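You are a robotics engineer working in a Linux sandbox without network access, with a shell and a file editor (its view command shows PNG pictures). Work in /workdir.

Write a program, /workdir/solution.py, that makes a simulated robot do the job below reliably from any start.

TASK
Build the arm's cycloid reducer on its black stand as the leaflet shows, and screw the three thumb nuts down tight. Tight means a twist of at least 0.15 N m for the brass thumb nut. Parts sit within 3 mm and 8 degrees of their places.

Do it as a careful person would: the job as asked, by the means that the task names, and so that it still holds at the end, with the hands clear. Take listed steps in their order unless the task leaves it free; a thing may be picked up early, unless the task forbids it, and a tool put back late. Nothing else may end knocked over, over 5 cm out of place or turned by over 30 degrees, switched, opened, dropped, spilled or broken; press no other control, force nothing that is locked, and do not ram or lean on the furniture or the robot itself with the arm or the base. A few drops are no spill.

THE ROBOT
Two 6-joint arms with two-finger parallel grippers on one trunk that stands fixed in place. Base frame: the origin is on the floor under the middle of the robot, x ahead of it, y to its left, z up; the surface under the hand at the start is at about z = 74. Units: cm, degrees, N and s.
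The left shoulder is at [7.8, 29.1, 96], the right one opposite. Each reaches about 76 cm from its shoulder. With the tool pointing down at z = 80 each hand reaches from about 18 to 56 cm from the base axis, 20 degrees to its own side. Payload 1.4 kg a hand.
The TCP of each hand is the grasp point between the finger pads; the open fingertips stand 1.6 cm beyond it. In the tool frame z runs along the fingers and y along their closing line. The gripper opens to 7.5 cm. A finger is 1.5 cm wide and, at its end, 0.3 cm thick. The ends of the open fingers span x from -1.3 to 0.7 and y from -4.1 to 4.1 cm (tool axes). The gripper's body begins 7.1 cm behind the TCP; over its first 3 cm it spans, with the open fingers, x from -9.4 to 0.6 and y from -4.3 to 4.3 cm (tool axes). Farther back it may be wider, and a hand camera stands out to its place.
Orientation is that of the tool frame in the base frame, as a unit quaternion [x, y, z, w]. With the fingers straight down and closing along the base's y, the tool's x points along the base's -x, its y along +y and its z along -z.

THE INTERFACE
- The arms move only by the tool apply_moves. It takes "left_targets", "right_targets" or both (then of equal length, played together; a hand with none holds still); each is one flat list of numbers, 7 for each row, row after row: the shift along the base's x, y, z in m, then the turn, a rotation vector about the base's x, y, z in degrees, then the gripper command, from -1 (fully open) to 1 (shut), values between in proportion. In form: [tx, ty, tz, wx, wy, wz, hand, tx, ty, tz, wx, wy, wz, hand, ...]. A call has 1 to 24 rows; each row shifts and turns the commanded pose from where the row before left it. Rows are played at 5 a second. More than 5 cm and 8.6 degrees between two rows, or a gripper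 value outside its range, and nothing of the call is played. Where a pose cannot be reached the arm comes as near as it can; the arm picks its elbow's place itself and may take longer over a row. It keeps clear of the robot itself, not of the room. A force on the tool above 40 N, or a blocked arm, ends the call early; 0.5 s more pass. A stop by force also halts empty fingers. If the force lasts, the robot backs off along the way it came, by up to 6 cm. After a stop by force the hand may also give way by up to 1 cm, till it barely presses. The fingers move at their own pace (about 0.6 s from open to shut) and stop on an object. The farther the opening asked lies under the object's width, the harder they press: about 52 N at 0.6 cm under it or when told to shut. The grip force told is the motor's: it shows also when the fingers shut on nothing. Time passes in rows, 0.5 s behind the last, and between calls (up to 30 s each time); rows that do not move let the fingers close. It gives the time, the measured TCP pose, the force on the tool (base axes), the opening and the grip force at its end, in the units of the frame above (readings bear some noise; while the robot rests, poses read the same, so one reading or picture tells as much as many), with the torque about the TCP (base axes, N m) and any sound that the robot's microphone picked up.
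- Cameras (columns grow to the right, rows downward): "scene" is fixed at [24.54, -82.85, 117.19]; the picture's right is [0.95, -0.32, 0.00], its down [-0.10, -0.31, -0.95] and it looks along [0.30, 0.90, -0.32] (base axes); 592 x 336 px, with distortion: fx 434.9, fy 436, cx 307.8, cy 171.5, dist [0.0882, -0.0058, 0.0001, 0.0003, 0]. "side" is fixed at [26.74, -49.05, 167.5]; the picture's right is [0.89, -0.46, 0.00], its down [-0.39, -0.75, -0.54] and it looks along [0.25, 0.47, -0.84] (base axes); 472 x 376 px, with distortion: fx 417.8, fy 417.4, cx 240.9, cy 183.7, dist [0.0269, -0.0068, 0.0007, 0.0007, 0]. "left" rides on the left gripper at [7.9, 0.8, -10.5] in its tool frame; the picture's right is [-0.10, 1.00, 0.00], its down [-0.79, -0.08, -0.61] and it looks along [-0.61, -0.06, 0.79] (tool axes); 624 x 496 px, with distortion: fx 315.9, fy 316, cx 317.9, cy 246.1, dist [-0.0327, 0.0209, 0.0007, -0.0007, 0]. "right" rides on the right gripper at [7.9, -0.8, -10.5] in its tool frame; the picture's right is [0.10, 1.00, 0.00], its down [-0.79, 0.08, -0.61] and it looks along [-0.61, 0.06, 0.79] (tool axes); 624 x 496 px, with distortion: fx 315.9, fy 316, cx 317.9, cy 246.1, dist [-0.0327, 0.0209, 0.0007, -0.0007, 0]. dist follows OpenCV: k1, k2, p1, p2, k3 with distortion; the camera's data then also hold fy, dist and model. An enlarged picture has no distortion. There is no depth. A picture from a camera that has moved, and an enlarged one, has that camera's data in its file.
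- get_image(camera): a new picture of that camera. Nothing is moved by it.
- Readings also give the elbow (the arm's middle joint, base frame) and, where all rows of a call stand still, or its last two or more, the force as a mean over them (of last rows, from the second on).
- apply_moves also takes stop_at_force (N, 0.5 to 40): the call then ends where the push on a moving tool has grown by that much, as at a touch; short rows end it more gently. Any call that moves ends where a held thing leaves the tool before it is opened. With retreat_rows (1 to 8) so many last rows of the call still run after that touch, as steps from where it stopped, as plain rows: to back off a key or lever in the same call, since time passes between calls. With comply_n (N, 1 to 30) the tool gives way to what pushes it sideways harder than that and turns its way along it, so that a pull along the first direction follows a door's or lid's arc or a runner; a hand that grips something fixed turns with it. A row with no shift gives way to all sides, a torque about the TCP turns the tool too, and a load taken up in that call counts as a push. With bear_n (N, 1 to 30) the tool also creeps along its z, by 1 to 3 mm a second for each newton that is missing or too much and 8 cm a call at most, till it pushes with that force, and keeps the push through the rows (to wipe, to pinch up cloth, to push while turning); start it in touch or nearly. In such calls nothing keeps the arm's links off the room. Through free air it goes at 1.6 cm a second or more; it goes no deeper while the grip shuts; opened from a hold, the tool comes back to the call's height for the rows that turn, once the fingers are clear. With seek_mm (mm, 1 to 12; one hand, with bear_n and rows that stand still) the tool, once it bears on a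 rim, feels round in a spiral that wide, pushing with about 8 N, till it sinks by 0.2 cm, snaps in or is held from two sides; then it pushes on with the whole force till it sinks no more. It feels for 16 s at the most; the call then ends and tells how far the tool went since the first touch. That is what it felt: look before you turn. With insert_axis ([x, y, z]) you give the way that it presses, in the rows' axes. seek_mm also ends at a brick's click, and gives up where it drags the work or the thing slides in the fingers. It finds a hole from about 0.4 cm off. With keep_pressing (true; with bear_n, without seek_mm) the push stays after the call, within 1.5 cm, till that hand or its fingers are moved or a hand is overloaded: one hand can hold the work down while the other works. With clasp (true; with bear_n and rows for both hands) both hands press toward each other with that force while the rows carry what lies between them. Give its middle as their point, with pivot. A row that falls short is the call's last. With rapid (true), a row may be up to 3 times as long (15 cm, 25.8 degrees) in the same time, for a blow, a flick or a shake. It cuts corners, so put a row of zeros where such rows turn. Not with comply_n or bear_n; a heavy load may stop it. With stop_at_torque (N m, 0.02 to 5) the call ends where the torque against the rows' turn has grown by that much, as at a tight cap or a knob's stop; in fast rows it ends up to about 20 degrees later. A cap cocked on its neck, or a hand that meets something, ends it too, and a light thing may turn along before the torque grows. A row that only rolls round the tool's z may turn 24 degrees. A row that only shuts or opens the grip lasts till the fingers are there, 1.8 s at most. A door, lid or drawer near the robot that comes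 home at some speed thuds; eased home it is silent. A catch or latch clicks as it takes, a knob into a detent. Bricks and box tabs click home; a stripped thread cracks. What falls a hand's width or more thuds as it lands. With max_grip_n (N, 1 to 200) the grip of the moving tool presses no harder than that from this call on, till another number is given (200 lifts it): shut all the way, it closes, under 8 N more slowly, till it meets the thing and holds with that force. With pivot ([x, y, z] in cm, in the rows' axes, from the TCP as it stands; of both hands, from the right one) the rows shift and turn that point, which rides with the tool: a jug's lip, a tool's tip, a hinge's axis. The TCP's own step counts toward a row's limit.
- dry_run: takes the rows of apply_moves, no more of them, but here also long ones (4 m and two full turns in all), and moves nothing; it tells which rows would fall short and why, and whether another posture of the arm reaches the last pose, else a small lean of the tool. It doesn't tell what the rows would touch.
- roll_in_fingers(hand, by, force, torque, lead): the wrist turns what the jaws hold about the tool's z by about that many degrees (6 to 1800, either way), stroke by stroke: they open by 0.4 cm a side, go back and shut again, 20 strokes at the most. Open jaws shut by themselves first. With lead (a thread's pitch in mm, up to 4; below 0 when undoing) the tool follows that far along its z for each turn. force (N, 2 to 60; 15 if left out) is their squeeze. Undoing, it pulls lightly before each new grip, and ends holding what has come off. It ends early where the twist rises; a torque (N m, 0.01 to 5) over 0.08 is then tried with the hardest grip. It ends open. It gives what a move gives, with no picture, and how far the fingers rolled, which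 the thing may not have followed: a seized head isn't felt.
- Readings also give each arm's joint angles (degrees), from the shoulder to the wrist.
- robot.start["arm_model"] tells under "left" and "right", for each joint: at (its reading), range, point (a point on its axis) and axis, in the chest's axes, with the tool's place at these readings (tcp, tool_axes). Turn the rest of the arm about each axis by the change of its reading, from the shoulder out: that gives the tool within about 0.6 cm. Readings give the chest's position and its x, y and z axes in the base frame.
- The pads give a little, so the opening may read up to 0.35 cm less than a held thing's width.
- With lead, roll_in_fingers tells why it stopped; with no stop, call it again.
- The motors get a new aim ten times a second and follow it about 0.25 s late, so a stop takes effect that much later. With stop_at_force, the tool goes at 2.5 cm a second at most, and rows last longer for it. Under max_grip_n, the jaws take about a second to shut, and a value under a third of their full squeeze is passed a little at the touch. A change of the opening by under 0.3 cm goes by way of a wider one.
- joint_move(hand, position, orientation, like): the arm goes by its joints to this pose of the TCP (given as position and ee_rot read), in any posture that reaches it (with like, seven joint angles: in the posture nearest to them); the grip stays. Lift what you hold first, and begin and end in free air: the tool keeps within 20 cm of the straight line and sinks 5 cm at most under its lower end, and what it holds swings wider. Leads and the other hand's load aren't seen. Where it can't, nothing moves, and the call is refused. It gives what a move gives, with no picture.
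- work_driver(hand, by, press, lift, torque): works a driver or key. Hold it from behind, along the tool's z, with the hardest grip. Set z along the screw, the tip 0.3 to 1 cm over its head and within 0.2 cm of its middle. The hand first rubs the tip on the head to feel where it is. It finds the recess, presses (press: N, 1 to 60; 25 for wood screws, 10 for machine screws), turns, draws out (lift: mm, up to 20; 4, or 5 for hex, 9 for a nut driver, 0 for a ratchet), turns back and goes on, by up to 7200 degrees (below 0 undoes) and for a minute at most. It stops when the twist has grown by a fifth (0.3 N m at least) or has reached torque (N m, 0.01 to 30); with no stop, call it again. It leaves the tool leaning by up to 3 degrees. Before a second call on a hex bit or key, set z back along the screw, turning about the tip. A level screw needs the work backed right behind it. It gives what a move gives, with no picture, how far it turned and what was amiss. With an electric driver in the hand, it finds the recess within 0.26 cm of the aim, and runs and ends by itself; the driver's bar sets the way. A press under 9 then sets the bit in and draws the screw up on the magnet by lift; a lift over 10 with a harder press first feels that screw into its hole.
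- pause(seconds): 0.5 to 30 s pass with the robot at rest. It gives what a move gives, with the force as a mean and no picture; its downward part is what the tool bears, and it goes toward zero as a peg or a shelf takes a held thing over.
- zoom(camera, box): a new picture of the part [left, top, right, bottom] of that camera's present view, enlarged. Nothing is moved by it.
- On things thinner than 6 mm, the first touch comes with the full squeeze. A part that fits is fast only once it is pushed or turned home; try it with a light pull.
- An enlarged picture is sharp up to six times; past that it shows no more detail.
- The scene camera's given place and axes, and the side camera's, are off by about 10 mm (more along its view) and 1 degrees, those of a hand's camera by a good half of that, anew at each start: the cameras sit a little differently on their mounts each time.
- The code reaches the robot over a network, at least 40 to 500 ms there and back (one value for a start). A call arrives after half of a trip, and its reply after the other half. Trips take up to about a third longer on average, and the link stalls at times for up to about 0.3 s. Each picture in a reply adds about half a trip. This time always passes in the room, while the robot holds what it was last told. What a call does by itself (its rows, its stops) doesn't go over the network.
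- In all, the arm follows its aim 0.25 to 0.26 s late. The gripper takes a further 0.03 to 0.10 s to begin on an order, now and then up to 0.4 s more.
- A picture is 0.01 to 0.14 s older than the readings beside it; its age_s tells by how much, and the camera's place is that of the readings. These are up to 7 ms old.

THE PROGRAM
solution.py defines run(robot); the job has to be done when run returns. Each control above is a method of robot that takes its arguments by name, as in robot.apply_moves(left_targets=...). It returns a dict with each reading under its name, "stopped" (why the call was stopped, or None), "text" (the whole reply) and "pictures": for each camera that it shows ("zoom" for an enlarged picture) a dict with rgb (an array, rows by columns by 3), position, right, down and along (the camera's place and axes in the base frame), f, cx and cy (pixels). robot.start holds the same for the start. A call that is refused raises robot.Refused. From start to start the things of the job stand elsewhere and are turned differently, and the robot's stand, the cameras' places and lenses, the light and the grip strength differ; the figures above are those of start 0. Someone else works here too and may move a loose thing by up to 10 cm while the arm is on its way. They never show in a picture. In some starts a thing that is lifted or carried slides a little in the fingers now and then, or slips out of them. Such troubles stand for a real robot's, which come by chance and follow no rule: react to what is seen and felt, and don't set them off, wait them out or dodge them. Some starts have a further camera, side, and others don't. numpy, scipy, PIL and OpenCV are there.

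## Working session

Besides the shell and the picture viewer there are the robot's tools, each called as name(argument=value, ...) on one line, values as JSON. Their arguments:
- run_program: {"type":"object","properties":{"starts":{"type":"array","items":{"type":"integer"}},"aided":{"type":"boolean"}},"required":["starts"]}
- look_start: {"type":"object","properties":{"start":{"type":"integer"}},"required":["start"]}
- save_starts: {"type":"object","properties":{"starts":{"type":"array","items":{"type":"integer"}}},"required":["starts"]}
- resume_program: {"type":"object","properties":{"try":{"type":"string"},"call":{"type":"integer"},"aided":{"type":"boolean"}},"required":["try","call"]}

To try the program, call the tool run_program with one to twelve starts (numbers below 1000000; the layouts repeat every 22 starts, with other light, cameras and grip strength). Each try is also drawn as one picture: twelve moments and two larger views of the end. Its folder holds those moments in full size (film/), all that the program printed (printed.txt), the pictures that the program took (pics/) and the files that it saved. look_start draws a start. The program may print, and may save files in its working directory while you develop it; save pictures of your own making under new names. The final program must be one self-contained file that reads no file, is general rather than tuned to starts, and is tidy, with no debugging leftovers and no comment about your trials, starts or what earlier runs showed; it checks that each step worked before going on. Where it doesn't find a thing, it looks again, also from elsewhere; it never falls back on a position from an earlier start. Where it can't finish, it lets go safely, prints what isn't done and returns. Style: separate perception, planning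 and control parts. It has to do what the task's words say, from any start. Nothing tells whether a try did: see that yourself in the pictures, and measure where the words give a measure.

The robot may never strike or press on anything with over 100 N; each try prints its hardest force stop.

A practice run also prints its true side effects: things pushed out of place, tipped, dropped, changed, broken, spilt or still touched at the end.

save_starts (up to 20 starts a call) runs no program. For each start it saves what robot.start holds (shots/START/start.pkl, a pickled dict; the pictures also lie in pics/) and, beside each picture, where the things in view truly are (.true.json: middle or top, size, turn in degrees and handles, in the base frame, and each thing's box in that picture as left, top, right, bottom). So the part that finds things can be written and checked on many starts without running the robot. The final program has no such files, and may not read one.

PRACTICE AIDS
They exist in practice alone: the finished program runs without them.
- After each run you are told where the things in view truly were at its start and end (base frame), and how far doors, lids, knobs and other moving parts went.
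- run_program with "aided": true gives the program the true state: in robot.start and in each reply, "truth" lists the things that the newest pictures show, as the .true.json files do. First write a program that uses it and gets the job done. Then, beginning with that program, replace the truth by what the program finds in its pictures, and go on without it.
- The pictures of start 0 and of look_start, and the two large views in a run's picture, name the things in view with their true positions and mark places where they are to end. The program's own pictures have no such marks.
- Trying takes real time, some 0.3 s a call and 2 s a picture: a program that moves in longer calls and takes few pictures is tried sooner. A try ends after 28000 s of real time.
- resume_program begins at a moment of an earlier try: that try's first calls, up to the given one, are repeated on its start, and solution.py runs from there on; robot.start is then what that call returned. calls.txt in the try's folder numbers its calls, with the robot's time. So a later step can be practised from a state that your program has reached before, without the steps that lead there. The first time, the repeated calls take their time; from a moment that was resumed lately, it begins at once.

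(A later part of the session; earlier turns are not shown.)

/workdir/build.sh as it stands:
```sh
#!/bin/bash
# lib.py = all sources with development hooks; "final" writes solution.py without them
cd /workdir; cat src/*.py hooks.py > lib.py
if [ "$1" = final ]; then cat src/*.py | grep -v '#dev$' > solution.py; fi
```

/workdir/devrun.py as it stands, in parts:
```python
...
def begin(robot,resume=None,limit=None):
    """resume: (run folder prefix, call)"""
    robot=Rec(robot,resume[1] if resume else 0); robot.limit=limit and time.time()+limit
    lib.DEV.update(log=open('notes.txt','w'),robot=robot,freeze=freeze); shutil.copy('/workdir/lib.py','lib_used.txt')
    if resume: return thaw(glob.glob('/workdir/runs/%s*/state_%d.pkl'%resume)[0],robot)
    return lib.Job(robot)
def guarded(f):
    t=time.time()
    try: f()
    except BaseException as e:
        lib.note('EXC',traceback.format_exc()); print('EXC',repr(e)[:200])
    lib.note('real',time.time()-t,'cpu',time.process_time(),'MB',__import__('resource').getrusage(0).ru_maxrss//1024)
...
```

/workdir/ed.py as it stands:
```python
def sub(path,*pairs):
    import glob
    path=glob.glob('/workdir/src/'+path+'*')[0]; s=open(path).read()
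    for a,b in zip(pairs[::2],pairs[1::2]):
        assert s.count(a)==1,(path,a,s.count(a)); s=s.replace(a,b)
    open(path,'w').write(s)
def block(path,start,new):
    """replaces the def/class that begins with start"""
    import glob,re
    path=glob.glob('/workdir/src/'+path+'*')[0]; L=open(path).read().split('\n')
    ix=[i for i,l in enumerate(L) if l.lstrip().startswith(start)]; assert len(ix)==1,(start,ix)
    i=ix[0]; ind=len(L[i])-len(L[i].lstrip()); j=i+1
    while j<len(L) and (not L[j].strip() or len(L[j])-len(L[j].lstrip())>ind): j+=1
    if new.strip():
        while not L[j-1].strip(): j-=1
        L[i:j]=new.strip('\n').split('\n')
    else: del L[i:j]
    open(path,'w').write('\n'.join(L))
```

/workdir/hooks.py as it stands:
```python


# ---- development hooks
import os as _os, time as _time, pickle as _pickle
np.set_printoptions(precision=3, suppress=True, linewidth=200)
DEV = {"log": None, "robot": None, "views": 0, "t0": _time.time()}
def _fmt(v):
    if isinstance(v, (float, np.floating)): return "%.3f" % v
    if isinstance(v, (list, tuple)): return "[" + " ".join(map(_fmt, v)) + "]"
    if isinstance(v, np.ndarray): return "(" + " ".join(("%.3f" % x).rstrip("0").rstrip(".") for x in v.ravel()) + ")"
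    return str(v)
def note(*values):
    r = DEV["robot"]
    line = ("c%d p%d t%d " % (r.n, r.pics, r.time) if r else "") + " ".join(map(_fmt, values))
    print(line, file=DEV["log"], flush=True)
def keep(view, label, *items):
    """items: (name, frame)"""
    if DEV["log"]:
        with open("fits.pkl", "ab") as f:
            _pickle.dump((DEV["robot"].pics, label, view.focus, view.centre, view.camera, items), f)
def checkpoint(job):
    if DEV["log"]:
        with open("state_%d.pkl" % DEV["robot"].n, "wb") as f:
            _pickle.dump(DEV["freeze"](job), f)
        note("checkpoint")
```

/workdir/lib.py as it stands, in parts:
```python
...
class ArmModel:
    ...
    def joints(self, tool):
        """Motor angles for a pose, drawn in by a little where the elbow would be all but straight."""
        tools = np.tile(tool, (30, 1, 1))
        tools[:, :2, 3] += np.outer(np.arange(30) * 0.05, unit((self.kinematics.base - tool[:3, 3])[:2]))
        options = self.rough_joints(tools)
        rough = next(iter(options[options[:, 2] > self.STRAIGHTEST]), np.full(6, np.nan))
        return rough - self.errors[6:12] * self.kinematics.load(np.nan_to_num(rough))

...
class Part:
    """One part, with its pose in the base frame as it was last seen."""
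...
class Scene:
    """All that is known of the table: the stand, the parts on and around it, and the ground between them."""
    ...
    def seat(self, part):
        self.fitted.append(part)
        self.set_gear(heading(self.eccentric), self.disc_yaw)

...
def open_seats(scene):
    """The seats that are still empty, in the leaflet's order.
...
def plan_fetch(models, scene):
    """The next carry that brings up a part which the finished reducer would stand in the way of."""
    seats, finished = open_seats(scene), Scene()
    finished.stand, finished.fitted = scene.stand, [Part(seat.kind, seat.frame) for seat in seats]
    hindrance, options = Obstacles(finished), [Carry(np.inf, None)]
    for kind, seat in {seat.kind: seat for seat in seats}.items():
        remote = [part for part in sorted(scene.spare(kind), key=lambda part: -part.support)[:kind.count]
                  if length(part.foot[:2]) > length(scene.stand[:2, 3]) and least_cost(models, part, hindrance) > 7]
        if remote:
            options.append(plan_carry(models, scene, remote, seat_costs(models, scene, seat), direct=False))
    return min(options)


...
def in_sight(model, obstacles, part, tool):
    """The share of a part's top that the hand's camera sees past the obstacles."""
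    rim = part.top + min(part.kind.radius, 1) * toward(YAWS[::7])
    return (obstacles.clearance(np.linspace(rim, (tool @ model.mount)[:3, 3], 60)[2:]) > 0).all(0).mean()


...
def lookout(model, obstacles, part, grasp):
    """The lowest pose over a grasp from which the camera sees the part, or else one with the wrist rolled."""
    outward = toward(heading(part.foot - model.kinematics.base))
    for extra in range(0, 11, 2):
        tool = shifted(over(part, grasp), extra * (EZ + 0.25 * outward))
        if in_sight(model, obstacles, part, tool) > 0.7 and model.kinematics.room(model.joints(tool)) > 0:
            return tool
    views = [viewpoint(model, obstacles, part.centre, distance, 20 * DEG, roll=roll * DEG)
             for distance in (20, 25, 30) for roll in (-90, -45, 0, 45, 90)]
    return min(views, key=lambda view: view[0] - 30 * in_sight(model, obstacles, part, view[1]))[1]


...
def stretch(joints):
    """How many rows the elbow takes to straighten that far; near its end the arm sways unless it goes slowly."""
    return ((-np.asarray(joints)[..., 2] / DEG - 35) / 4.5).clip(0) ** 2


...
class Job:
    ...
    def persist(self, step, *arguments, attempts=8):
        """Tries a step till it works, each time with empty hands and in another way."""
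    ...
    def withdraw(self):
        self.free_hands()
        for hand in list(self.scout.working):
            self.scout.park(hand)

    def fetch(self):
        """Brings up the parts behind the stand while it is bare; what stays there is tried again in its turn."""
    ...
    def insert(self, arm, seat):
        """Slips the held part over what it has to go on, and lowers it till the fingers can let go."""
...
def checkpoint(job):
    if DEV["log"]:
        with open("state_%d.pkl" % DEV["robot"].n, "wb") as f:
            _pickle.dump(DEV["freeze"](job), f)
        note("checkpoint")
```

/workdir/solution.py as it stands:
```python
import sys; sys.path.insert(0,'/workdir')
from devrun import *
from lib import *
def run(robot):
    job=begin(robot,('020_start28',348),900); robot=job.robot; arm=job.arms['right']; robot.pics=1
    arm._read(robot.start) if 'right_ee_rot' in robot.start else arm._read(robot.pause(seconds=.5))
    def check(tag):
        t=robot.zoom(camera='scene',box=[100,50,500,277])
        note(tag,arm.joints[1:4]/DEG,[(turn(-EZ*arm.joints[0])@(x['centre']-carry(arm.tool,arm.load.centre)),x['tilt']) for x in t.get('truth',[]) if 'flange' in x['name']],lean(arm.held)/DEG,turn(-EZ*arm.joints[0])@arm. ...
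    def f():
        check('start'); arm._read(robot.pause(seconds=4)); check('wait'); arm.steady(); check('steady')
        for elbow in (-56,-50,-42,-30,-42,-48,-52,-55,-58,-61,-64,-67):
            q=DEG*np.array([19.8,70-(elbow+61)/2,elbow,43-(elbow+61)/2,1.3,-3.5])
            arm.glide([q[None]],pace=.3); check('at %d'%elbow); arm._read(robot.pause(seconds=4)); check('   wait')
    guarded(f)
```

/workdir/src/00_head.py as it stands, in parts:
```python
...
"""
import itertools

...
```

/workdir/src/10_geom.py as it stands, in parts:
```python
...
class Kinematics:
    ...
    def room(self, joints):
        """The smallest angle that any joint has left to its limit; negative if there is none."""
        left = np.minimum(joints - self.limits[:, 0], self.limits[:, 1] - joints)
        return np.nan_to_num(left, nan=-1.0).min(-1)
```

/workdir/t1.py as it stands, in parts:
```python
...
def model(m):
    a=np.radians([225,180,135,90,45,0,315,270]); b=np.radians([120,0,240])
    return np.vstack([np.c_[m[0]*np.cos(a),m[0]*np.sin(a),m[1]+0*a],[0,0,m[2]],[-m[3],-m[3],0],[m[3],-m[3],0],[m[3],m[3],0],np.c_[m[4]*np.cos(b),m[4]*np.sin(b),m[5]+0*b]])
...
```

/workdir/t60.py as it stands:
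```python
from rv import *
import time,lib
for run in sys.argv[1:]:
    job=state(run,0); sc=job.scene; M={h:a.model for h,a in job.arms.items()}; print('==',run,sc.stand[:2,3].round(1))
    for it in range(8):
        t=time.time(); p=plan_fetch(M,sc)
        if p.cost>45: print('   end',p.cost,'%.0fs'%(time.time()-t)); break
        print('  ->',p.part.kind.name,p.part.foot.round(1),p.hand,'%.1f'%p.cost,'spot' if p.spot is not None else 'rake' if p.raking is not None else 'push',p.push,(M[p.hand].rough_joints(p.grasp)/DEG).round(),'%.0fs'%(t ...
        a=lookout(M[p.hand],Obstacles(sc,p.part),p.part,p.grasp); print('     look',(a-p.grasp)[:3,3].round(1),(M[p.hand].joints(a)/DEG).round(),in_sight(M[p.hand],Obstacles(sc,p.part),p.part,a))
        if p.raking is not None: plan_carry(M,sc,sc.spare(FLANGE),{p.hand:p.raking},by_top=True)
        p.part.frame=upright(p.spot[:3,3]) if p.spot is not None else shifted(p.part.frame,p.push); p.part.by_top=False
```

```bash
cd /workdir && cat a.txt b.txt | cut -c1-200
```

```text
== 019_start14 [58.  -0.1]
plan bronze roller [[right 3.978 True] [right 3.981 True] [right 4.018 True]] [[left 0.956] [right 2.847]]
plan output flange [[left 4.899 True] [left 4.902 True] [left 4.931 True]] [[left 0.812] [right 0.851]]
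plan white spacer [[right 3.196 True] [right 3.197 True] [right 3.239 True]] [[left 1.632] [right 0.152]]
plan cover [[left 8.826 True] [left 9.576 True] [left 9.670 True]] [[left 1.938] [right 1.971]]
plan brass thumb nut [[right 3.608 True] [right 3.609 True] [right 3.610 True]] [[left 2.154] [right 0.264]]
  -> white spacer [ 58.  -37.5  74. ] right 3.2 spot None [ -8.  59. -24.  33.   3.   5.] 14s
     look [0.  0.  3.6] [ -8.  55. -27.  38.   2.   5.] 1.0
plan bronze roller [[right 3.980 True] [right 3.981 True] [right 4.018 True]] [[left 0.956] [right 2.847]]
plan output flange [[left 4.899 True] [left 4.902 True] [left 4.931 True]] [[left 0.812] [right 0.851]]
plan cover [[left 8.890 True] [left 8.911 True] [left 9.576 True]] [[left 1.938] [right 1.971]]
plan brass thumb nut [[right 3.608 True] [right 3.609 True] [right 3.699 True]] [[left 2.154] [right 0.264]]
  -> brass thumb nut [ 65.  -22.6  74. ] right 3.6 spot None [  8.  63. -29.  19.   2.   3.] 10s
     look [0.  0.  3.4] [  8.  60. -31.  23.   2.   3.] 1.0
plan bronze roller [[right 3.980 True] [right 3.981 True] [right 4.018 True]] [[left 0.956] [right 2.847]]
plan output flange [[left 4.899 True] [left 4.902 True] [left 4.931 True]] [[left 0.812] [right 0.851]]
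plan cover [[left 8.890 True] [left 8.911 True] [left 9.576 True]] [[left 1.938] [right 1.971]]
plan brass thumb nut [[right 4.148 True] [right 4.259 True] [right 4.350 True]] [[left 2.154] [right 0.264]]
  -> bronze roller [ 57.6 -32.8  74. ] right 4.0 spot None [ -3.  58. -25.  36.   4.   2.] 14s
     look [0.  0.  3.4] [ -3.  55. -27.  41.   4.   2.] 1.0
plan output flange [[left 4.899 True] [left 4.902 True] [left 4.904 True]] [[left 0.812] [right 0.851]]
plan cover [[left 8.890 True] [left 8.911 True] [left 9.576 True]] [[left 1.938] [right 1.971]]
plan brass thumb nut [[right 4.148 True] [right 4.259 True] [right 4.350 True]] [[left 2.154] [right 0.264]]
  -> brass thumb nut [ 68.  -12.1  74. ] right 4.1 spot None [ 15.  68. -31.   5.   9.  -4.] 12s
     look [0.  0.  3.4] [ 15.  64. -32.   9.   9.  -4.] 1.0
plan output flange [[left 4.899 True] [left 4.902 True] [left 4.904 True]] [[left 0.812] [right 0.851]]
plan cover [[left 8.890 True] [left 8.911 True] [left 9.576 True]] [[left 1.938] [right 1.971]]
plan slide brass thumb nut (70.971 3.59 74) 86.546 11.611 left (-0.894 5.933 0) True
  -> output flange [72.1 31.1 74. ] left 4.9 spot None [  1.  68. -31.   5.   5.  -3.] 12s
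     look [0.  0.  4.3] [  1.  63. -33.  10.   5.  -3.] 1.0
plan cover [[left 8.910 True] [left 9.092 True] [left 9.883 True]] [[left 1.938] [right 1.971]]
plan slide brass thumb nut (70.971 3.59 74) 86.546 11.611 left (-0.894 5.933 0) True
  -> cover [76.3 15.1 74. ] left 8.9 spot None [-11.  83. -53.   4.   0.   0.] 9s
     look [0.  0.  3.4] [-11.  78. -53.   7.   0.   0.] 1.0
plan cover [[left 5.052 True] [left 5.054 True] [left 5.055 True]] [[left 1.938] [right 1.971]]
plan slide brass thumb nut (70.971 3.59 74) 86.546 11.611 left (-0.894 5.933 0) True
  -> cover [56.  38.8 74. ] left 5.1 spot None [ 12.  59. -24.  41.  -5.  15.] 8s
     look [0.  0.  3.4] [ 12.  56. -28.  46.  -5.  15.] 1.0
plan cover [[left 5.052 True] [left 5.054 True] [left 5.055 True]] [[left 1.938] [right 1.971]]
plan slide brass thumb nut (70.971 3.59 74) 86.546 11.611 left (-0.894 5.933 0) True
  -> cover [56.  38.8 74. ] left 5.1 spot None [ 12.  59. -24.  41.  -5.  15.] 8s
     look [0.  0.  3.4] [ 12.  56. -28.  46.  -5.  15.] 1.0
== 019_start8 [53.2 -9.4]
plan bronze roller [[right 3.098 True] [right 3.098 True] [right 3.113 True]] [[left 1.422] [right 0.097]]
plan output flange [[right 13.102 True] [right 13.105 True] [right 13.254 True]] [[left 1.725] [right 0.162]]
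plan cover [[left 5.064 True] [left 5.131 True] [left 5.305 True]] [[left 2.938] [right 0.066]]
plan brass thumb nut [[right 3.082 True] [right 3.083 True] [right 3.098 True]] [[left 0.474] [right 0.068]]
  -> brass thumb nut [ 57.3 -30.4  74. ] right 3.1 spot None [  0.  62. -28.  40.  -2.   2.] 19s
     look [0.  0.  3.4] [  0.  58. -31.  46.  -2.   2.] 1.0
plan bronze roller [[right 3.098 True] [right 3.113 True] [right 3.326 True]] [[left 1.422] [right 0.097]]
plan output flange [[right 13.098 True] [right 13.105 True] [right 13.254 True]] [[left 1.725] [right 0.162]]
plan cover [[left 5.305 True] [left 5.433 True] [left 8.286 True]] [[left 2.938] [right 0.066]]
plan slide brass thumb nut (64.95 -7.751 74) 34.364 11.283 right (2.358 -7.645 0) True
  -> bronze roller [ 47.9 -46.4  74. ] right 3.1 spot None [-21.  49.  -4.  31.  -0.  -2.] 25s
     look [0.  0.  3.4] [-21.  45.  -7.  37.  -0.  -2.] 1.0
plan bronze roller [[right 3.111 True] [right 3.127 True] [right 3.381 True]] [[left 1.422] [right 0.097]]
plan output flange [[right 13.098 True] [right 13.237 True] [right 13.641 True]] [[left 1.725] [right 0.162]]
plan cover [[left 8.286 True] [left 51.779 True] [None inf False]] [[left 2.938] [right 0.066]]
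plan slide brass thumb nut (64.95 -7.751 74) 34.364 11.283 right (2.358 -7.645 0) True
  -> bronze roller [ 56.5 -40.7  74. ] right 3.1 spot None [-11.  60. -25.  37.  -1.  -1.] 22s
     look [0.  0.  3.4] [-11.  56. -28.  43.  -1.  -1.] 1.0
plan output flange [[right 13.552 True] [right 13.641 True] [right 14.319 True]] [[left 1.725] [right 0.162]]
plan cover [[left 8.286 True] [left 51.779 True] [None inf False]] [[left 2.938] [right 0.066]]
plan slide brass thumb nut (64.95 -7.751 74) 34.364 11.283 right (2.358 -7.645 0) True
  -> cover [72.2  7.3 74. ] left 8.3 spot None [-17.  76. -40.  -3.  -9.   7.] 21s
     look [0.  0.  3.4] [-17.  71. -39.   0.  -9.   7.] 1.0
plan output flange [[right 13.552 True] [right 13.641 True] [right 14.319 True]] [[left 1.725] [right 0.162]]
plan slide brass thumb nut (64.95 -7.751 74) 34.364 11.283 right (2.358 -7.645 0) True
  -> brass thumb nut [65.  -7.8 74. ] right 11.3 rake [ 2.358 -7.645  0.   ] [ 18.  69. -43.  26.  19. -25.] 18s
     look [0.9 0.4 7.4] [ 18.  67. -57.  41.  19. -25.] 1.0
plan output flange [[right 13.971 True] [right 14.192 True] [right 15.064 True]] [[right 4.283]]
plan output flange [[right 13.552 True] [right 13.641 True] [right 14.319 True]] [[left 1.725] [right 0.162]]
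plan brass thumb nut [[right 4.416 True] [right 4.426 True] [right 4.522 True]] [[left 0.474] [right 0.068]]
  -> brass thumb nut [ 67.3 -15.4  74. ] right 4.4 spot None [ 13.  72. -43.  23.   5.  -9.] 9s
     look [0.  0.  3.4] [ 13.  69. -46.  28.   5.  -9.] 1.0
plan output flange [[right 13.099 True] [right 13.565 True] [right 14.725 True]] [[left 1.725] [right 0.162]]
  -> output flange [74.3 -8.  74. ] right 13.1 spot None [ 13.  83. -54.  -0.  24. -15.] 5s
     look [0.  0.  4.3] [ 13.  77. -54.   4.  24. -15.] 1.0
   end inf 2s
== 019_start21 [55.   1.4]
plan slide small red bearing (69.128 7.18 74) 20.730 8.241 left (0.596 3.955 0) True
plan bronze roller [[right 3.244 True] [right 3.244 True] [right 3.245 True]] [[left 0.241] [right 1.527]]
plan white spacer [[right 3.915 True] [right 3.919 True] [right 4.349 True]] [[left 0.516] [right 0.057]]
plan cover [[left 4.573 True] [left 4.577 True] [left 4.578 True]] [[left 0.598] [right 0.915]]
plan slide brass thumb nut (75.176 5.4 74) 90.967 9.391 left (-2.603 5.406 0) True
  -> bronze roller [ 56.  -37.7  74. ] right 3.2 spot None [ -9.  60. -26.  45.  -1.   2.] 23s
     look [0.  0.  3.4] [ -9.  57. -29.  51.  -1.   2.] 1.0
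plan slide small red bearing (69.128 7.18 74) 20.730 8.241 left (0.596 3.955 0) True
plan bronze roller [[right 4.126 True] [right 4.126 True] [right 4.131 True]] [[left 0.241] [right 1.527]]
plan white spacer [[right 3.910 True] [right 3.919 True] [right 4.349 True]] [[left 0.516] [right 0.057]]
plan cover [[left 4.573 True] [left 4.577 True] [left 4.578 True]] [[left 0.598] [right 0.915]]
plan slide brass thumb nut (75.176 5.4 74) 90.967 9.391 left (-2.603 5.406 0) True
  -> white spacer [ 70.8 -24.8  74. ] right 3.9 spot None [  4.  69. -31.  10.   0.  -2.] 26s
     look [0.  0.  3.6] [  4.  64. -32.  14.   0.  -2.] 1.0
plan slide small red bearing (69.128 7.18 74) 20.730 8.241 left (0.596 3.955 0) True
plan bronze roller [[right 4.132 True] [right 4.143 True] [right 4.192 True]] [[left 0.241] [right 1.527]]
plan cover [[left 4.573 True] [left 4.577 True] [left 4.578 True]] [[left 0.598] [right 0.915]]
plan slide brass thumb nut (75.176 5.4 74) 90.967 9.391 left (-2.603 5.406 0) True
  -> bronze roller [67.9 -9.6 74. ] right 4.1 spot None [ 18.  69. -33.  11.   3.  -5.] 22s
     look [0.  0.  3.4] [ 18.  65. -33.  15.   3.  -5.] 1.0
plan slide small red bearing (69.128 7.18 74) 20.730 8.241 left (0.596 3.955 0) True
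plan slide bronze roller (65.39 7.142 74) 33.480 16.095 left (0.596 3.955 0) True
plan cover [[left 4.573 True] [left 4.577 True] [left 4.578 True]] [[left 0.598] [right 0.915]]
plan slide brass thumb nut (75.176 5.4 74) 90.967 9.391 left (-2.603 5.406 0) True
  -> cover [71.3 28.2 74. ] left 4.6 spot None [ -2.  69. -32.   8.  -0.  -0.] 32s
     look [0.  0.  3.4] [ -2.  65. -32.  13.  -0.  -0.] 1.0
plan slide small red bearing (69.128 7.18 74) 20.730 8.241 left (0.596 3.955 0) True
plan slide bronze roller (65.39 7.142 74) 33.480 16.095 left (0.596 3.955 0) True
plan cover [[left 3.685 True] [left 3.685 True] [left 3.703 True]] [[left 0.598] [right 0.915]]
plan slide brass thumb nut (75.176 5.4 74) 90.967 9.391 left (-2.603 5.406 0) True
  -> cover [54.4 36.4 74. ] left 3.7 spot None [  7.  57. -20.  43.  -3.  11.] 32s
     look [0.  0.  3.4] [  7.  53. -22.  48.  -3.  11.] 1.0
plan slide small red bearing (69.128 7.18 74) 20.730 8.241 left (0.596 3.955 0) True
plan slide bronze roller (65.39 7.142 74) 33.480 16.095 left (0.596 3.955 0) True
plan cover [[left 3.685 True] [left 3.685 True] [left 3.703 True]] [[left 0.598] [right 0.915]]
plan slide brass thumb nut (75.176 5.4 74) 90.967 9.391 left (-2.603 5.406 0) True
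  -> cover [54.4 36.4 74. ] left 3.7 spot None [  7.  57. -20.  43.  -3.  11.] 32s
     look [0.  0.  3.4] [  7.  53. -22.  48.  -3.  11.] 1.0
plan slide small red bearing (69.128 7.18 74) 20.730 8.241 left (0.596 3.955 0) True
plan slide bronze roller (65.39 7.142 74) 33.480 16.095 left (0.596 3.955 0) True
plan cover [[left 3.685 True] [left 3.685 True] [left 3.703 True]] [[left 0.598] [right 0.915]]
plan slide brass thumb nut (75.176 5.4 74) 90.967 9.391 left (-2.603 5.406 0) True
  -> cover [54.4 36.4 74. ] left 3.7 spot None [  7.  57. -20.  43.  -3.  11.] 33s
     look [0.  0.  3.4] [  7.  53. -22.  48.  -3.  11.] 1.0
plan slide small red bearing (69.128 7.18 74) 20.730 8.241 left (0.596 3.955 0) True
plan slide bronze roller (65.39 7.142 74) 33.480 16.095 left (0.596 3.955 0) True
plan cover [[left 3.685 True] [left 3.685 True] [left 3.703 True]] [[left 0.598] [right 0.915]]
plan slide brass thumb nut (75.176 5.4 74) 90.967 9.391 left (-2.603 5.406 0) True
  -> cover [54.4 36.4 74. ] left 3.7 spot None [  7.  57. -20.  43.  -3.  11.] 34s
     look [0.  0.  3.4] [  7.  53. -22.  48.  -3.  11.] 1.0
== 019_start9 [53.8 -8.5]
plan slide lobed disc (72.621 1.265 74) 69.666 6.469 right (-1.312 3.779 0) False
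plan bronze roller [[right 3.125 True] [right 3.125 True] [right 3.126 True]] [[left 1.371] [right 0.124]]
plan white spacer [[right 18.627 True] [right 18.631 True] [right 18.672 True]] [[left 0.244] [right 0.053]]
plan cover [[left 3.530 True] [left 3.846 True] [left 3.957 True]] [[left 2.830] [right 0.088]]
plan brass thumb nut [[right 3.145 True] [right 3.146 True] [right 3.157 True]] [[left 0.429] [right 0.087]]
  -> bronze roller [ 50.4 -40.7  74. ] right 3.1 spot None [-14.  50.  -6.  35.  -0.  -1.] 23s
     look [0.  0.  3.4] [-14.  46.  -9.  40.  -0.  -1.] 1.0
plan slide lobed disc (72.621 1.265 74) 69.666 6.469 right (-1.312 3.779 0) False
plan bronze roller [[right 3.125 True] [right 3.125 True] [right 3.126 True]] [[left 1.371] [right 0.124]]
plan white spacer [[right 18.627 True] [right 18.631 True] [right 18.672 True]] [[left 0.244] [right 0.053]]
plan cover [[left 3.530 True] [left 3.846 True] [left 3.957 True]] [[left 2.830] [right 0.088]]
plan brass thumb nut [[right 3.144 True] [right 3.146 True] [right 3.157 True]] [[left 0.429] [right 0.087]]
  -> bronze roller [ 42.  -51.6  74. ] right 3.1 spot None [-31.  43.   7.  29.  -0.  -2.] 22s
     look [0.  0.  3.4] [-31.  39.   4.  34.  -0.  -2.] 1.0
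plan slide lobed disc (72.621 1.265 74) 69.666 6.469 right (-1.312 3.779 0) False
plan bronze roller [[right 3.125 True] [right 3.125 True] [right 3.126 True]] [[left 1.371] [right 0.124]]
plan white spacer [[right 18.627 True] [right 18.631 True] [right 18.672 True]] [[left 0.244] [right 0.053]]
plan cover [[left 3.530 True] [left 3.846 True] [left 3.957 True]] [[left 2.830] [right 0.088]]
plan brass thumb nut [[right 3.144 True] [right 3.146 True] [right 3.157 True]] [[left 0.429] [right 0.087]]
  -> bronze roller [ 42.  -51.6  74. ] right 3.1 spot None [-31.  43.   7.  29.  -0.  -2.] 22s
     look [0.  0.  3.4] [-31.  39.   4.  34.  -0.  -2.] 1.0
plan slide lobed disc (72.621 1.265 74) 69.666 6.469 right (-1.312 3.779 0) False
plan bronze roller [[right 3.125 True] [right 3.125 True] [right 3.126 True]] [[left 1.371] [right 0.124]]
plan white spacer [[right 18.627 True] [right 18.631 True] [right 18.672 True]] [[left 0.244] [right 0.053]]
plan cover [[left 3.530 True] [left 3.846 True] [left 3.957 True]] [[left 2.830] [right 0.088]]
plan brass thumb nut [[right 3.144 True] [right 3.146 True] [right 3.157 True]] [[left 0.429] [right 0.087]]
  -> bronze roller [ 42.  -51.6  74. ] right 3.1 spot None [-31.  43.   7.  29.  -0.  -2.] 22s
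     look [0.  0.  3.4] [-31.  39.   4.  34.  -0.  -2.] 1.0
plan slide lobed disc (72.621 1.265 74) 69.666 6.469 right (-1.312 3.779 0) False
plan bronze roller [[right 3.125 True] [right 3.125 True] [right 3.126 True]] [[left 1.371] [right 0.124]]
plan white spacer [[right 18.627 True] [right 18.631 True] [right 18.672 True]] [[left 0.244] [right 0.053]]
plan cover [[left 3.530 True] [left 3.846 True] [left 3.957 True]] [[left 2.830] [right 0.088]]
plan brass thumb nut [[right 3.144 True] [right 3.146 True] [right 3.157 True]] [[left 0.429] [right 0.087]]
  -> bronze roller [ 42.  -51.6  74. ] right 3.1 spot None [-31.  43.   7.  29.  -0.  -2.] 21s
     look [0.  0.  3.4] [-31.  39.   4.  34.  -0.  -2.] 1.0
plan slide lobed disc (72.621 1.265 74) 69.666 6.469 right (-1.312 3.779 0) False
plan bronze roller [[right 3.125 True] [right 3.125 True] [right 3.126 True]] [[left 1.371] [right 0.124]]
plan white spacer [[right 18.627 True] [right 18.631 True] [right 18.672 True]] [[left 0.244] [right 0.053]]
plan cover [[left 3.530 True] [left 3.846 True] [left 3.957 True]] [[left 2.830] [right 0.088]]
plan brass thumb nut [[right 3.144 True] [right 3.146 True] [right 3.157 True]] [[left 0.429] [right 0.087]]
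< truncated lines 172-190 >
...ight 5.109 True] [right 5.218 True]] [[left 2.170] [right 0.584]]
plan bronze roller [[right 3.245 True] [right 3.251 True] [right 3.953 True]] [[left 0.953] [right 0.244]]
plan cover [[left 4.160 True] [left 4.231 True] [left 4.344 True]] [[left 2.017] [right 0.131]]
plan slide brass thumb nut (71.872 -2.672 74) 85.271 6.197 right (-1.707 5.752 0) False
  -> bronze roller [ 42.  -51.6  74. ] right 3.2 spot None [-29.  43.   6.  26.   0.   2.] 20s
     look [0.  0.  3.4] [-29.  39.   4.  32.   0.   2.] 1.0
plan lobed disc [[right 5.109 True] [right 5.109 True] [right 5.218 True]] [[left 2.170] [right 0.584]]
plan bronze roller [[right 3.245 True] [right 3.251 True] [right 3.953 True]] [[left 0.953] [right 0.244]]
plan cover [[left 4.160 True] [left 4.231 True] [left 4.344 True]] [[left 2.017] [right 0.131]]
plan slide brass thumb nut (71.872 -2.672 74) 85.271 6.197 right (-1.707 5.752 0) False
  -> bronze roller [ 42.  -51.6  74. ] right 3.2 spot None [-29.  43.   6.  26.   0.   2.] 20s
     look [0.  0.  3.4] [-29.  39.   4.  32.   0.   2.] 1.0
plan lobed disc [[right 5.109 True] [right 5.109 True] [right 5.218 True]] [[left 2.170] [right 0.584]]
plan bronze roller [[right 3.245 True] [right 3.251 True] [right 3.953 True]] [[left 0.953] [right 0.244]]
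plan cover [[left 4.160 True] [left 4.231 True] [left 4.344 True]] [[left 2.017] [right 0.131]]
plan slide brass thumb nut (71.872 -2.672 74) 85.271 6.197 right (-1.707 5.752 0) False
  -> bronze roller [ 42.  -51.6  74. ] right 3.2 spot None [-29.  43.   6.  26.   0.   2.] 19s
     look [0.  0.  3.4] [-29.  39.   4.  32.   0.   2.] 1.0
plan lobed disc [[right 5.109 True] [right 5.109 True] [right 5.218 True]] [[left 2.170] [right 0.584]]
plan bronze roller [[right 3.245 True] [right 3.251 True] [right 3.953 True]] [[left 0.953] [right 0.244]]
plan cover [[left 4.160 True] [left 4.231 True] [left 4.344 True]] [[left 2.017] [right 0.131]]
plan slide brass thumb nut (71.872 -2.672 74) 85.271 6.197 right (-1.707 5.752 0) False
  -> bronze roller [ 42.  -51.6  74. ] right 3.2 spot None [-29.  43.   6.  26.   0.   2.] 20s
     look [0.  0.  3.4] [-29.  39.   4.  32.   0.   2.] 1.0
plan lobed disc [[right 5.109 True] [right 5.109 True] [right 5.218 True]] [[left 2.170] [right 0.584]]
plan bronze roller [[right 3.245 True] [right 3.251 True] [right 3.953 True]] [[left 0.953] [right 0.244]]
plan cover [[left 4.160 True] [left 4.231 True] [left 4.344 True]] [[left 2.017] [right 0.131]]
plan slide brass thumb nut (71.872 -2.672 74) 85.271 6.197 right (-1.707 5.752 0) False
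  -> bronze roller [ 42.  -51.6  74. ] right 3.2 spot None [-29.  43.   6.  26.   0.   2.] 21s
     look [0.  0.  3.4] [-29.  39.   4.  32.   0.   2.] 1.0
plan lobed disc [[right 5.109 True] [right 5.109 True] [right 5.218 True]] [[left 2.170] [right 0.584]]
plan bronze roller [[right 3.245 True] [right 3.251 True] [right 3.953 True]] [[left 0.953] [right 0.244]]
plan cover [[left 4.160 True] [left 4.231 True] [left 4.344 True]] [[left 2.017] [right 0.131]]
plan slide brass thumb nut (71.872 -2.672 74) 85.271 6.197 right (-1.707 5.752 0) False
  -> bronze roller [ 42.  -51.6  74. ] right 3.2 spot None [-29.  43.   6.  26.   0.   2.] 21s
     look [0.  0.  3.4] [-29.  39.   4.  32.   0.   2.] 1.0
== 020_start32 [48.8  7.5]
plan eccentric cam [[right 5.720 True] [right 5.771 True] [right 6.517 True]] [[left 0.004] [right 0.389]]
plan slide small red bearing (59.311 11.732 74) 18.959 3.537 left (0.096 5.999 0) False
plan bronze roller [[right 4.078 True] [right 4.083 True] [right 4.779 True]] [[left 0.001] [right 1.227]]
plan output flange [[left 4.305 True] [left 4.309 True] [left 4.310 True]] [[left 0.161] [right 0.296]]
plan white spacer [[right 4.115 True] [right 4.120 True] [right 5.365 True]] [[left 0.004] [right 0.031]]
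plan cover [[left 3.636 True] [left 3.640 True] [left 3.641 True]] [[left 0.007] [right 0.599]]
  -> small red bearing [59.3 11.7 74. ] left 3.5 push [0.096 5.999 0.   ] [-20.  71. -46.  43.   8. -17.] 57s
     look [-5.3 -2.  12.1] [-29.  40. -15.  43.   4.  81.] 1.0
plan eccentric cam [[right 5.720 True] [right 5.771 True] [right 6.517 True]] [[left 0.004] [right 0.389]]
plan small red bearing [[left 3.315 True] [left 3.317 True] [left 3.318 True]] [[left 0.004] [right 0.382]]
plan bronze roller [[right 4.078 True] [right 4.083 True] [right 4.779 True]] [[left 0.001] [right 1.227]]
plan output flange [[left 4.305 True] [left 4.309 True] [left 4.310 True]] [[left 0.161] [right 0.296]]
plan white spacer [[right 4.115 True] [right 4.120 True] [right 5.365 True]] [[left 0.004] [right 0.031]]
plan cover [[left 3.635 True] [left 3.640 True] [left 3.641 True]] [[left 0.007] [right 0.599]]
  -> small red bearing [59.4 17.7 74. ] left 3.3 spot None [-17.  64. -32.  36.  12. -27.] 30s
     look [0.  0.  3.4] [-17.  61. -34.  41.  12. -27.] 1.0
plan eccentric cam [[right 5.720 True] [right 5.771 True] [right 6.517 True]] [[left 0.004] [right 0.389]]
plan bronze roller [[right 4.078 True] [right 4.083 True] [right 4.779 True]] [[left 0.001] [right 1.227]]
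plan output flange [[left 4.304 True] [left 4.304 True] [left 4.307 True]] [[left 0.161] [right 0.296]]
plan white spacer [[right 4.115 True] [right 4.120 True] [right 5.365 True]] [[left 0.004] [right 0.031]]
plan cover [[left 3.653 True] [left 3.659 True] [left 3.668 True]] [[left 0.007] [right 0.599]]
  -> cover [67.2 24.9 75. ] left 3.7 spot None [ -7.  65. -33.  19.   1.  -1.] 28s
     look [0.  0.  3.4] [ -7.  61. -35.  24.   1.  -1.] 1.0
plan eccentric cam [[right 5.720 True] [right 5.771 True] [right 6.517 True]] [[left 0.004] [right 0.389]]
plan bronze roller [[right 4.078 True] [right 4.083 True] [right 4.779 True]] [[left 0.001] [right 1.227]]
plan output flange [[left 4.304 True] [left 4.304 True] [left 4.307 True]] [[left 0.161] [right 0.296]]
plan white spacer [[right 4.115 True] [right 4.120 True] [right 5.365 True]] [[left 0.004] [right 0.031]]
  -> bronze roller [68.5 -9.  74. ] right 4.1 spot None [ 15.  69. -31.   6.   4.   0.] 25s
     look [0.  0.  3.4] [ 15.  65. -32.  10.   4.   0.] 1.0
plan eccentric cam [[right 5.659 True] [right 5.771 True] [right 6.517 True]] [[left 0.004] [right 0.389]]
plan output flange [[left 4.304 True] [left 4.304 True] [left 4.307 True]] [[left 0.161] [right 0.296]]
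plan white spacer [[right 4.115 True] [right 4.219 True] [right 5.365 True]] [[left 0.004] [right 0.031]]
  -> white spacer [ 71.8 -21.3  74. ] right 4.1 spot None [  6.  71. -33.   6.  -1.   5.] 18s
     look [0.  0.  3.6] [  6.  66. -34.  11.  -1.   5.] 1.0
plan eccentric cam [[right 5.592 True] [right 5.659 True] [right 6.517 True]] [[left 0.004] [right 0.389]]
plan output flange [[left 4.304 True] [left 4.304 True] [left 4.307 True]] [[left 0.161] [right 0.296]]
  -> output flange [68.4 10.5 74. ] left 4.3 spot None [-17.  67. -32.   5. -12.  10.] 15s
     look [0.  0.  4.3] [-17.  62. -33.  11. -12.  10.] 1.0
plan eccentric cam [[right 5.592 True] [right 5.659 True] [left 6.101 True]] [[left 0.004] [right 0.389]]
plan output flange [[left 3.191 True] [left 3.196 True] [left 3.197 True]] [[left 0.161] [right 0.296]]
  -> output flange [53.6 35.6 74. ] left 3.2 spot None [  4.  54. -18.  40.  -1.   9.] 16s
     look [0.  0.  4.3] [  4.  50. -21.  47.  -1.   9.] 1.0
plan eccentric cam [[right 5.592 True] [right 5.659 True] [left 6.102 True]] [[left 0.004] [right 0.389]]
  -> eccentric cam [67.2  3.8 74. ] right 5.6 spot None [ 27.  79. -44.   4.  -2.   5.] 16s
     look [0.  0.  3.4] [ 27.  74. -43.   7.  -2.   5.] 1.0
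== 017_start20 [47.5  7.5]
plan bronze roller [[right 3.882 True] [right 3.886 True] [right 3.886 True]] [[left 0.004] [right 0.885]]
plan cover [[left 3.831 True] [left 3.831 True] [left 3.838 True]] [[left 0.001] [right 0.411]]
plan brass thumb nut [[right 3.198 True] [right 3.201 True] [right 3.204 True]] [[left 0.005] [right 0.032]]
  -> brass thumb nut [ 62.4 -20.6  74. ] right 3.2 spot None [  6.  64. -30.  30.   4.  -2.] 15s
     look [0.  0.  3.4] [  6.  61. -33.  35.   4.  -2.] 1.0
plan bronze roller [[right 3.884 True] [right 3.896 True] [right 4.035 True]] [[left 0.004] [right 0.885]]
plan cover [[left 3.831 True] [left 3.831 True] [left 3.838 True]] [[left 0.001] [right 0.411]]
plan brass thumb nut [[left 4.224 True] [left 4.224 True] [left 4.228 True]] [[left 0.005] [right 0.032]]
  -> cover [69.4 21.7 75. ] left 3.8 spot None [-10.  66. -33.   8.   3.  -5.] 14s
     look [0.  0.  3.4] [-10.  62. -34.  13.   3.  -5.] 1.0
plan bronze roller [[right 3.884 True] [right 3.896 True] [right 4.035 True]] [[left 0.004] [right 0.885]]
plan cover [[left 3.140 True] [left 3.140 True] [left 3.143 True]] [[left 0.001] [right 0.411]]
plan brass thumb nut [[left 4.228 True] [left 4.251 True] [left 5.307 True]] [[left 0.005] [right 0.032]]
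  -> cover [44.8 54.4 74. ] left 3.1 spot None [ 31.  49.  -7.  29.   1. -14.] 15s
     look [0.  0.  3.4] [ 31.  45. -10.  35.   1. -14.] 1.0
plan bronze roller [[right 3.884 True] [right 3.896 True] [right 4.035 True]] [[left 0.004] [right 0.885]]
plan cover [[left 3.093 True] [left 3.093 True] [left 3.095 True]] [[left 0.001] [right 0.411]]
plan brass thumb nut [[left 4.224 True] [left 4.228 True] [left 4.251 True]] [[left 0.005] [right 0.032]]
  -> cover [51.6 42.4 74. ] left 3.1 spot None [ 14.  52. -14.  33.  -5.  11.] 15s
     look [0.  0.  3.4] [ 14.  49. -16.  38.  -5.  11.] 1.0
plan bronze roller [[right 3.884 True] [right 3.896 True] [right 4.035 True]] [[left 0.004] [right 0.885]]
plan cover [[left 3.093 True] [left 3.093 True] [left 3.095 True]] [[left 0.001] [right 0.411]]
plan brass thumb nut [[left 4.224 True] [left 4.228 True] [left 4.251 True]] [[left 0.005] [right 0.032]]
  -> cover [51.6 42.4 74. ] left 3.1 spot None [ 14.  52. -14.  33.  -5.  11.] 14s
     look [0.  0.  3.4] [ 14.  49. -16.  38.  -5.  11.] 1.0
plan bronze roller [[right 3.884 True] [right 3.896 True] [right 4.035 True]] [[left 0.004] [right 0.885]]
plan cover [[left 3.093 True] [left 3.093 True] [left 3.095 True]] [[left 0.001] [right 0.411]]
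plan brass thumb nut [[left 4.224 True] [left 4.228 True] [left 4.251 True]] [[left 0.005] [right 0.032]]
  -> cover [51.6 42.4 74. ] left 3.1 spot None [ 14.  52. -14.  33.  -5.  11.] 14s
     look [0.  0.  3.4] [ 14.  49. -16.  38.  -5.  11.] 1.0
plan bronze roller [[right 3.884 True] [right 3.896 True] [right 4.035 True]] [[left 0.004] [right 0.885]]
plan cover [[left 3.093 True] [left 3.093 True] [left 3.095 True]] [[left 0.001] [right 0.411]]
plan brass thumb nut [[left 4.224 True] [left 4.228 True] [left 4.251 True]] [[left 0.005] [right 0.032]]
  -> cover [51.6 42.4 74. ] left 3.1 spot None [ 14.  52. -14.  33.  -5.  11.] 14s
     look [0.  0.  3.4] [ 14.  49. -16.  38.  -5.  11.] 1.0
plan bronze roller [[right 3.884 True] [right 3.896 True] [right 4.035 True]] [[left 0.004] [right 0.885]]
plan cover [[left 3.093 True] [left 3.093 True] [left 3.095 True]] [[left 0.001] [right 0.411]]
plan brass thumb nut [[left 4.224 True] [left 4.228 True] [left 4.251 True]] [[left 0.005] [right 0.032]]
  -> cover [51.6 42.4 74. ] left 3.1 spot None [ 14.  52. -14.  33.  -5.  11.] 14s
     look [0.  0.  3.4] [ 14.  49. -16.  38.  -5.  11.] 1.0
== 017_start12 [47.3  7.4]
plan bronze roller [[left 11.116 True] [left 11.119 True] [left 11.127 True]] [[left 0.003] [right 0.873]]
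plan output flange [[left 4.786 True] [left 4.815 True] [left 6.709 True]] [[left 0.162] [right 0.239]]
plan white spacer [[right 4.182 True] [right 4.209 True] [right 4.374 True]] [[left 0.002] [right 0.017]]
plan cover [[left 3.117 True] [left 3.118 True] [left 3.122 True]] [[left 0.001] [right 0.404]]
plan brass thumb nut [[left 3.323 True] [left 3.327 True] [left 3.337 True]] [[left 0.005] [right 0.034]]
  -> cover [43.1 47.7 75. ] left 3.1 spot None [ 24.  39.   8.  24.   2. -17.] 18s
     look [0.  0.  3.4] [ 24.  35.   6.  30.   2. -17.] 1.0
plan bronze roller [[left 11.116 True] [left 11.127 True] [left 18.261 True]] [[left 0.003] [right 0.873]]
plan output flange [[left 4.815 True] [left 5.737 True] [left 6.709 True]] [[left 0.162] [right 0.239]]
plan white spacer [[right 4.182 True] [right 4.209 True] [right 4.374 True]] [[left 0.002] [right 0.017]]
plan brass thumb nut [[left 3.324 True] [left 3.337 True] [left 4.377 True]] [[left 0.005] [right 0.034]]
  -> brass thumb nut [61.5 12.6 74. ] left 3.3 spot None [-17.  62. -28.  18.  -9.  13.] 16s
     look [0.  0.  3.4] [-17.  59. -29.  23.  -9.  13.] 1.0
plan bronze roller [[left 11.122 True] [left 11.127 True] [left 18.261 True]] [[left 0.003] [right 0.873]]
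plan output flange [[left 4.815 True] [left 5.737 True] [left 6.709 True]] [[left 0.162] [right 0.239]]
plan white spacer [[right 4.182 True] [right 4.209 True] [right 4.374 True]] [[left 0.002] [right 0.017]]
plan brass thumb nut [[left 3.008 True] [left 3.008 True] [left 3.893 True]] [[left 0.005] [right 0.034]]
  -> brass thumb nut [39.2 55.6 74. ] left 3.0 spot None [36. 43.  7. 21. -2.  0.] 16s
     look [0.  0.  3.4] [36. 39.  5. 27. -2.  0.] 1.0
plan bronze roller [[left 11.122 True] [left 11.127 True] [left 18.261 True]] [[left 0.003] [right 0.873]]
plan output flange [[left 4.815 True] [left 5.737 True] [left 6.709 True]] [[left 0.162] [right 0.239]]
plan white spacer [[right 4.182 True] [right 4.209 True] [right 4.374 True]] [[left 0.002] [right 0.017]]
plan brass thumb nut [[left 3.008 True] [left 3.008 True] [left 3.893 True]] [[left 0.005] [right 0.034]]
  -> brass thumb nut [39.2 55.6 74. ] left 3.0 spot None [36. 43.  7. 21. -2.  0.] 15s
     look [0.  0.  3.4] [36. 39.  5. 27. -2.  0.] 1.0
plan bronze roller [[left 11.122 True] [left 11.127 True] [left 18.261 True]] [[left 0.003] [right 0.873]]
plan output flange [[left 4.815 True] [left 5.737 True] [left 6.709 True]] [[left 0.162] [right 0.239]]
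plan white spacer [[right 4.182 True] [right 4.209 True] [right 4.374 True]] [[left 0.002] [right 0.017]]
plan brass thumb nut [[left 3.008 True] [left 3.008 True] [left 3.893 True]] [[left 0.005] [right 0.034]]
  -> brass thumb nut [39.2 55.6 74. ] left 3.0 spot None [36. 43.  7. 21. -2.  0.] 15s
     look [0.  0.  3.4] [36. 39.  5. 27. -2.  0.] 1.0
plan bronze roller [[left 11.122 True] [left 11.127 True] [left 18.261 True]] [[left 0.003] [right 0.873]]
plan output flange [[left 4.815 True] [left 5.737 True] [left 6.709 True]] [[left 0.162] [right 0.239]]
plan white spacer [[right 4.182 True] [right 4.209 True] [right 4.374 True]] [[left 0.002] [right 0.017]]
plan brass thumb nut [[left 3.008 True] [left 3.008 True] [left 3.893 True]] [[left 0.005] [right 0.034]]
  -> brass thumb nut [39.2 55.6 74. ] left 3.0 spot None [36. 43.  7. 21. -2.  0.] 15s
     look [0.  0.  3.4] [36. 39.  5. 27. -2.  0.] 1.0
plan bronze roller [[left 11.122 True] [left 11.127 True] [left 18.261 True]] [[left 0.003] [right 0.873]]
plan output flange [[left 4.815 True] [left 5.737 True] [left 6.709 True]] [[left 0.162] [right 0.239]]
```

```bash
cd /workdir && kill -- -$(cat /tmp/bash_jobs.1000/6f679e9c2c25/pid) 2>/dev/null; python - <<'E'
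from ed import *
sub('00','import itertools','import copy\nimport itertools')
sub('40','''    seats, finished = open_seats(scene), Scene()
    finished.stand, finished.fitted = scene.stand, [Part(seat.kind, seat.frame) for seat in seats]
''','''    seats, finished = open_seats(scene), copy.copy(scene)
    finished.loose, finished.fitted = [], [Part(seat.kind, seat.frame) for seat in seats]
''')
E
./build.sh; sed -i 's/^import time,lib/import time,lib; lib.note=lambda *a:None/; s/^        a=lookout\(.*\); print(\(.*\))$/        a=lookout\1; (p.cost>6) and print(\2)/' t60.py
(OPENBLAS_NUM_THREADS=1 timeout 500 python t60.py 019_start14 019_start8 019_start21 019_start9 > a.txt 2>&1 &  OPENBLAS_NUM_THREADS=1 timeout 500 python t60.py 020_start40 020_start32 017_start20 017_start12 020_start28 020_start23 020_start33 020_start35 020_start39 > b.txt 2>&1; wait); cat a.txt b.txt | cut -c1-150 | head -90
```

```text
== 019_start14 [58.  -0.1]
  -> brass thumb nut [71.   3.6 74. ] left 11.6 rake [-0.894  5.933  0.   ] [-19.  77. -51.  12.  -9.   7.] 8s
     look [-7.7  4.2 11.7] [-15.  55. -42.  48.  -4. -84.] 1.0
   end inf 1s
== 019_start8 [53.2 -9.4]
  -> brass thumb nut [65.  -7.8 74. ] right 11.3 rake [ 2.358 -7.645  0.   ] [ 18.  69. -43.  26.  19. -25.] 20s
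     look [0.9 0.4 7.4] [ 18.  67. -57.  41.  19. -25.] 1.0
   end inf 3s
== 019_start21 [55.   1.4]
  -> small red bearing [69.1  7.2 74. ] left 8.2 rake [0.596 3.955 0.   ] [-20.  67. -29.   2.  -2.   1.] 30s
     look [0.  0.  3.4] [-20.  63. -30.   7.  -2.   1.] 1.0
  -> brass thumb nut [75.2  5.4 74. ] left 9.6 rake [-1.736  3.604  0.   ] [-20.  81. -49.  -4.  -2.   1.] 20s
     look [0.  0.  3.4] [-20.  76. -49.  -1.  -2.   1.] 1.0
  -> bronze roller [65.4  7.1 74. ] left 16.1 rake [0.596 3.955 0.   ] [-20.  65. -33.  16.  -8.   7.] 18s
     look [ 1.9 -0.7 11.4] [-20.  63. -57.  41.  -8.   7.] 0.8333333333333334
  -> bronze roller [70.9 -0.3 74. ] right 11.2 push [ 1.275 -3.791  0.   ] [ 23.  84. -58.  11.  -4.  -6.] 12s
     look [0.  0.  3.4] [ 23.  79. -56.  14.  -4.  -6.] 1.0
   end inf 3s
== 019_start9 [53.8 -8.5]
  -> lobed disc [72.6  1.3 74. ] right 6.5 push [-1.312  3.779  0.   ] [ 19.  89. -54. -10.  -1.  77.] 10s
     look [0.  0.  3.4] [ 19.  82. -50.  -8.  -1.  77.] 1.0
  -> white spacer [ 74.2 -11.8  74. ] right 18.6 spot None [ 12.  83. -57.  11.  15. -11.] 6s
     look [0.  0.  3.6] [ 12.  79. -57.  15.  15. -11.] 1.0
   end inf 2s
== 020_start40 [53.6 -6. ]
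  -> brass thumb nut [71.9 -2.7 74. ] right 6.2 push [-1.707  5.752  0.   ] [ 19.  82. -50.   2.  -0. 105.] 12s
     look [0.  0.  3.4] [ 19.  77. -48.   5.  -0. 105.] 1.0
   end inf 4s
== 020_start32 [48.8  7.5]
  -> small red bearing [59.3 11.7 74. ] left 3.5 push [0.096 5.999 0.   ] [-20.  71. -46.  43.   8. -17.] 30s
   end inf 3s
== 017_start20 [47.5  7.5]
  -> bronze roller [57.9  2.7 74. ] right 10.7 rake [ 3.38  -4.957  0.   ] [ 30.  67. -40.  30.  -5.  11.] 49s
     look [-5.2 -4.5 12.7] [ 30.  47. -37.  56.   8. -57.] 1.0
   end inf 6s
== 017_start12 [47.3  7.4]
  -> bronze roller [58.6  6.6 74. ] left 11.1 spot None [-26.  71. -48.  39.   6. -18.] 8s
     look [ 0.9 -0.4  7.4] [-26.  67. -57.  52.   6. -18.] 0.8333333333333334
   end inf 5s
== 020_start28 [ 47.5 -21.4]
  -> cover [ 78.  -16.6  74. ] right 13.0 push [ -0.31  -11.996   0.   ] [ 15.  91. -54. -17. -18. -45.] 9s
     look [0.  0.  3.4] [ 15.  84. -49. -17. -18. -45.] 1.0
  -> cover [ 77.7 -28.6  74. ] right 3.0 push [-1.135 -5.892  0.   ] [  6.  85. -41. -25. -18. -45.] 9s
   end inf 7s
== 020_start23 [52.6 -4.5]
   end inf 4s
== 020_start33 [53.5  0.6]
  -> brass thumb nut [69.6  3.9 74. ] left 13.9 spot None [-20.  81. -53.  14.  -8.   4.] 5s
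     look [0.  0.  3.4] [-20.  76. -53.  18.  -8.   4.] 1.0
   end inf 2s
== 020_start35 [48.5  6.2]
  -> bronze roller [59. 12. 74.] left 12.7 spot None [ -6.  77. -51.  54. -58.  82.] 7s
     look [0.  0.  3.4] [ -6.  74. -52.  59. -58.  82.] 1.0
   end inf 5s
== 020_start39 [47.8  5.3]
   end inf 3s
```

```bash
cd /workdir && python - <<'E'
from ed import *
sub('40','''        if in_sight(model, obstacles, part, tool) > 0.7 and model.kinematics.room(model.joints(tool)) > 0:
''','''        joints = model.joints(tool)
        easy = model.kinematics.room(joints) > 0 and stretch(joints) < stretch(model.joints(grasp)) + 10
        if easy and in_sight(model, obstacles, part, tool) > 0.7:
''')
E
./build.sh; cat > sol_fetch.py <<'E'
import sys; sys.path.insert(0,'/workdir')
from devrun import *
def run(robot):
    job=begin(robot,None,2300)
    def f():
        job.persist(job.prepare); lib.checkpoint(job); job.fetch(); lib.checkpoint(job); job.withdraw()
    guarded(f)
E
cp sol_fetch.py solution.py
```

```text
(no output)
```

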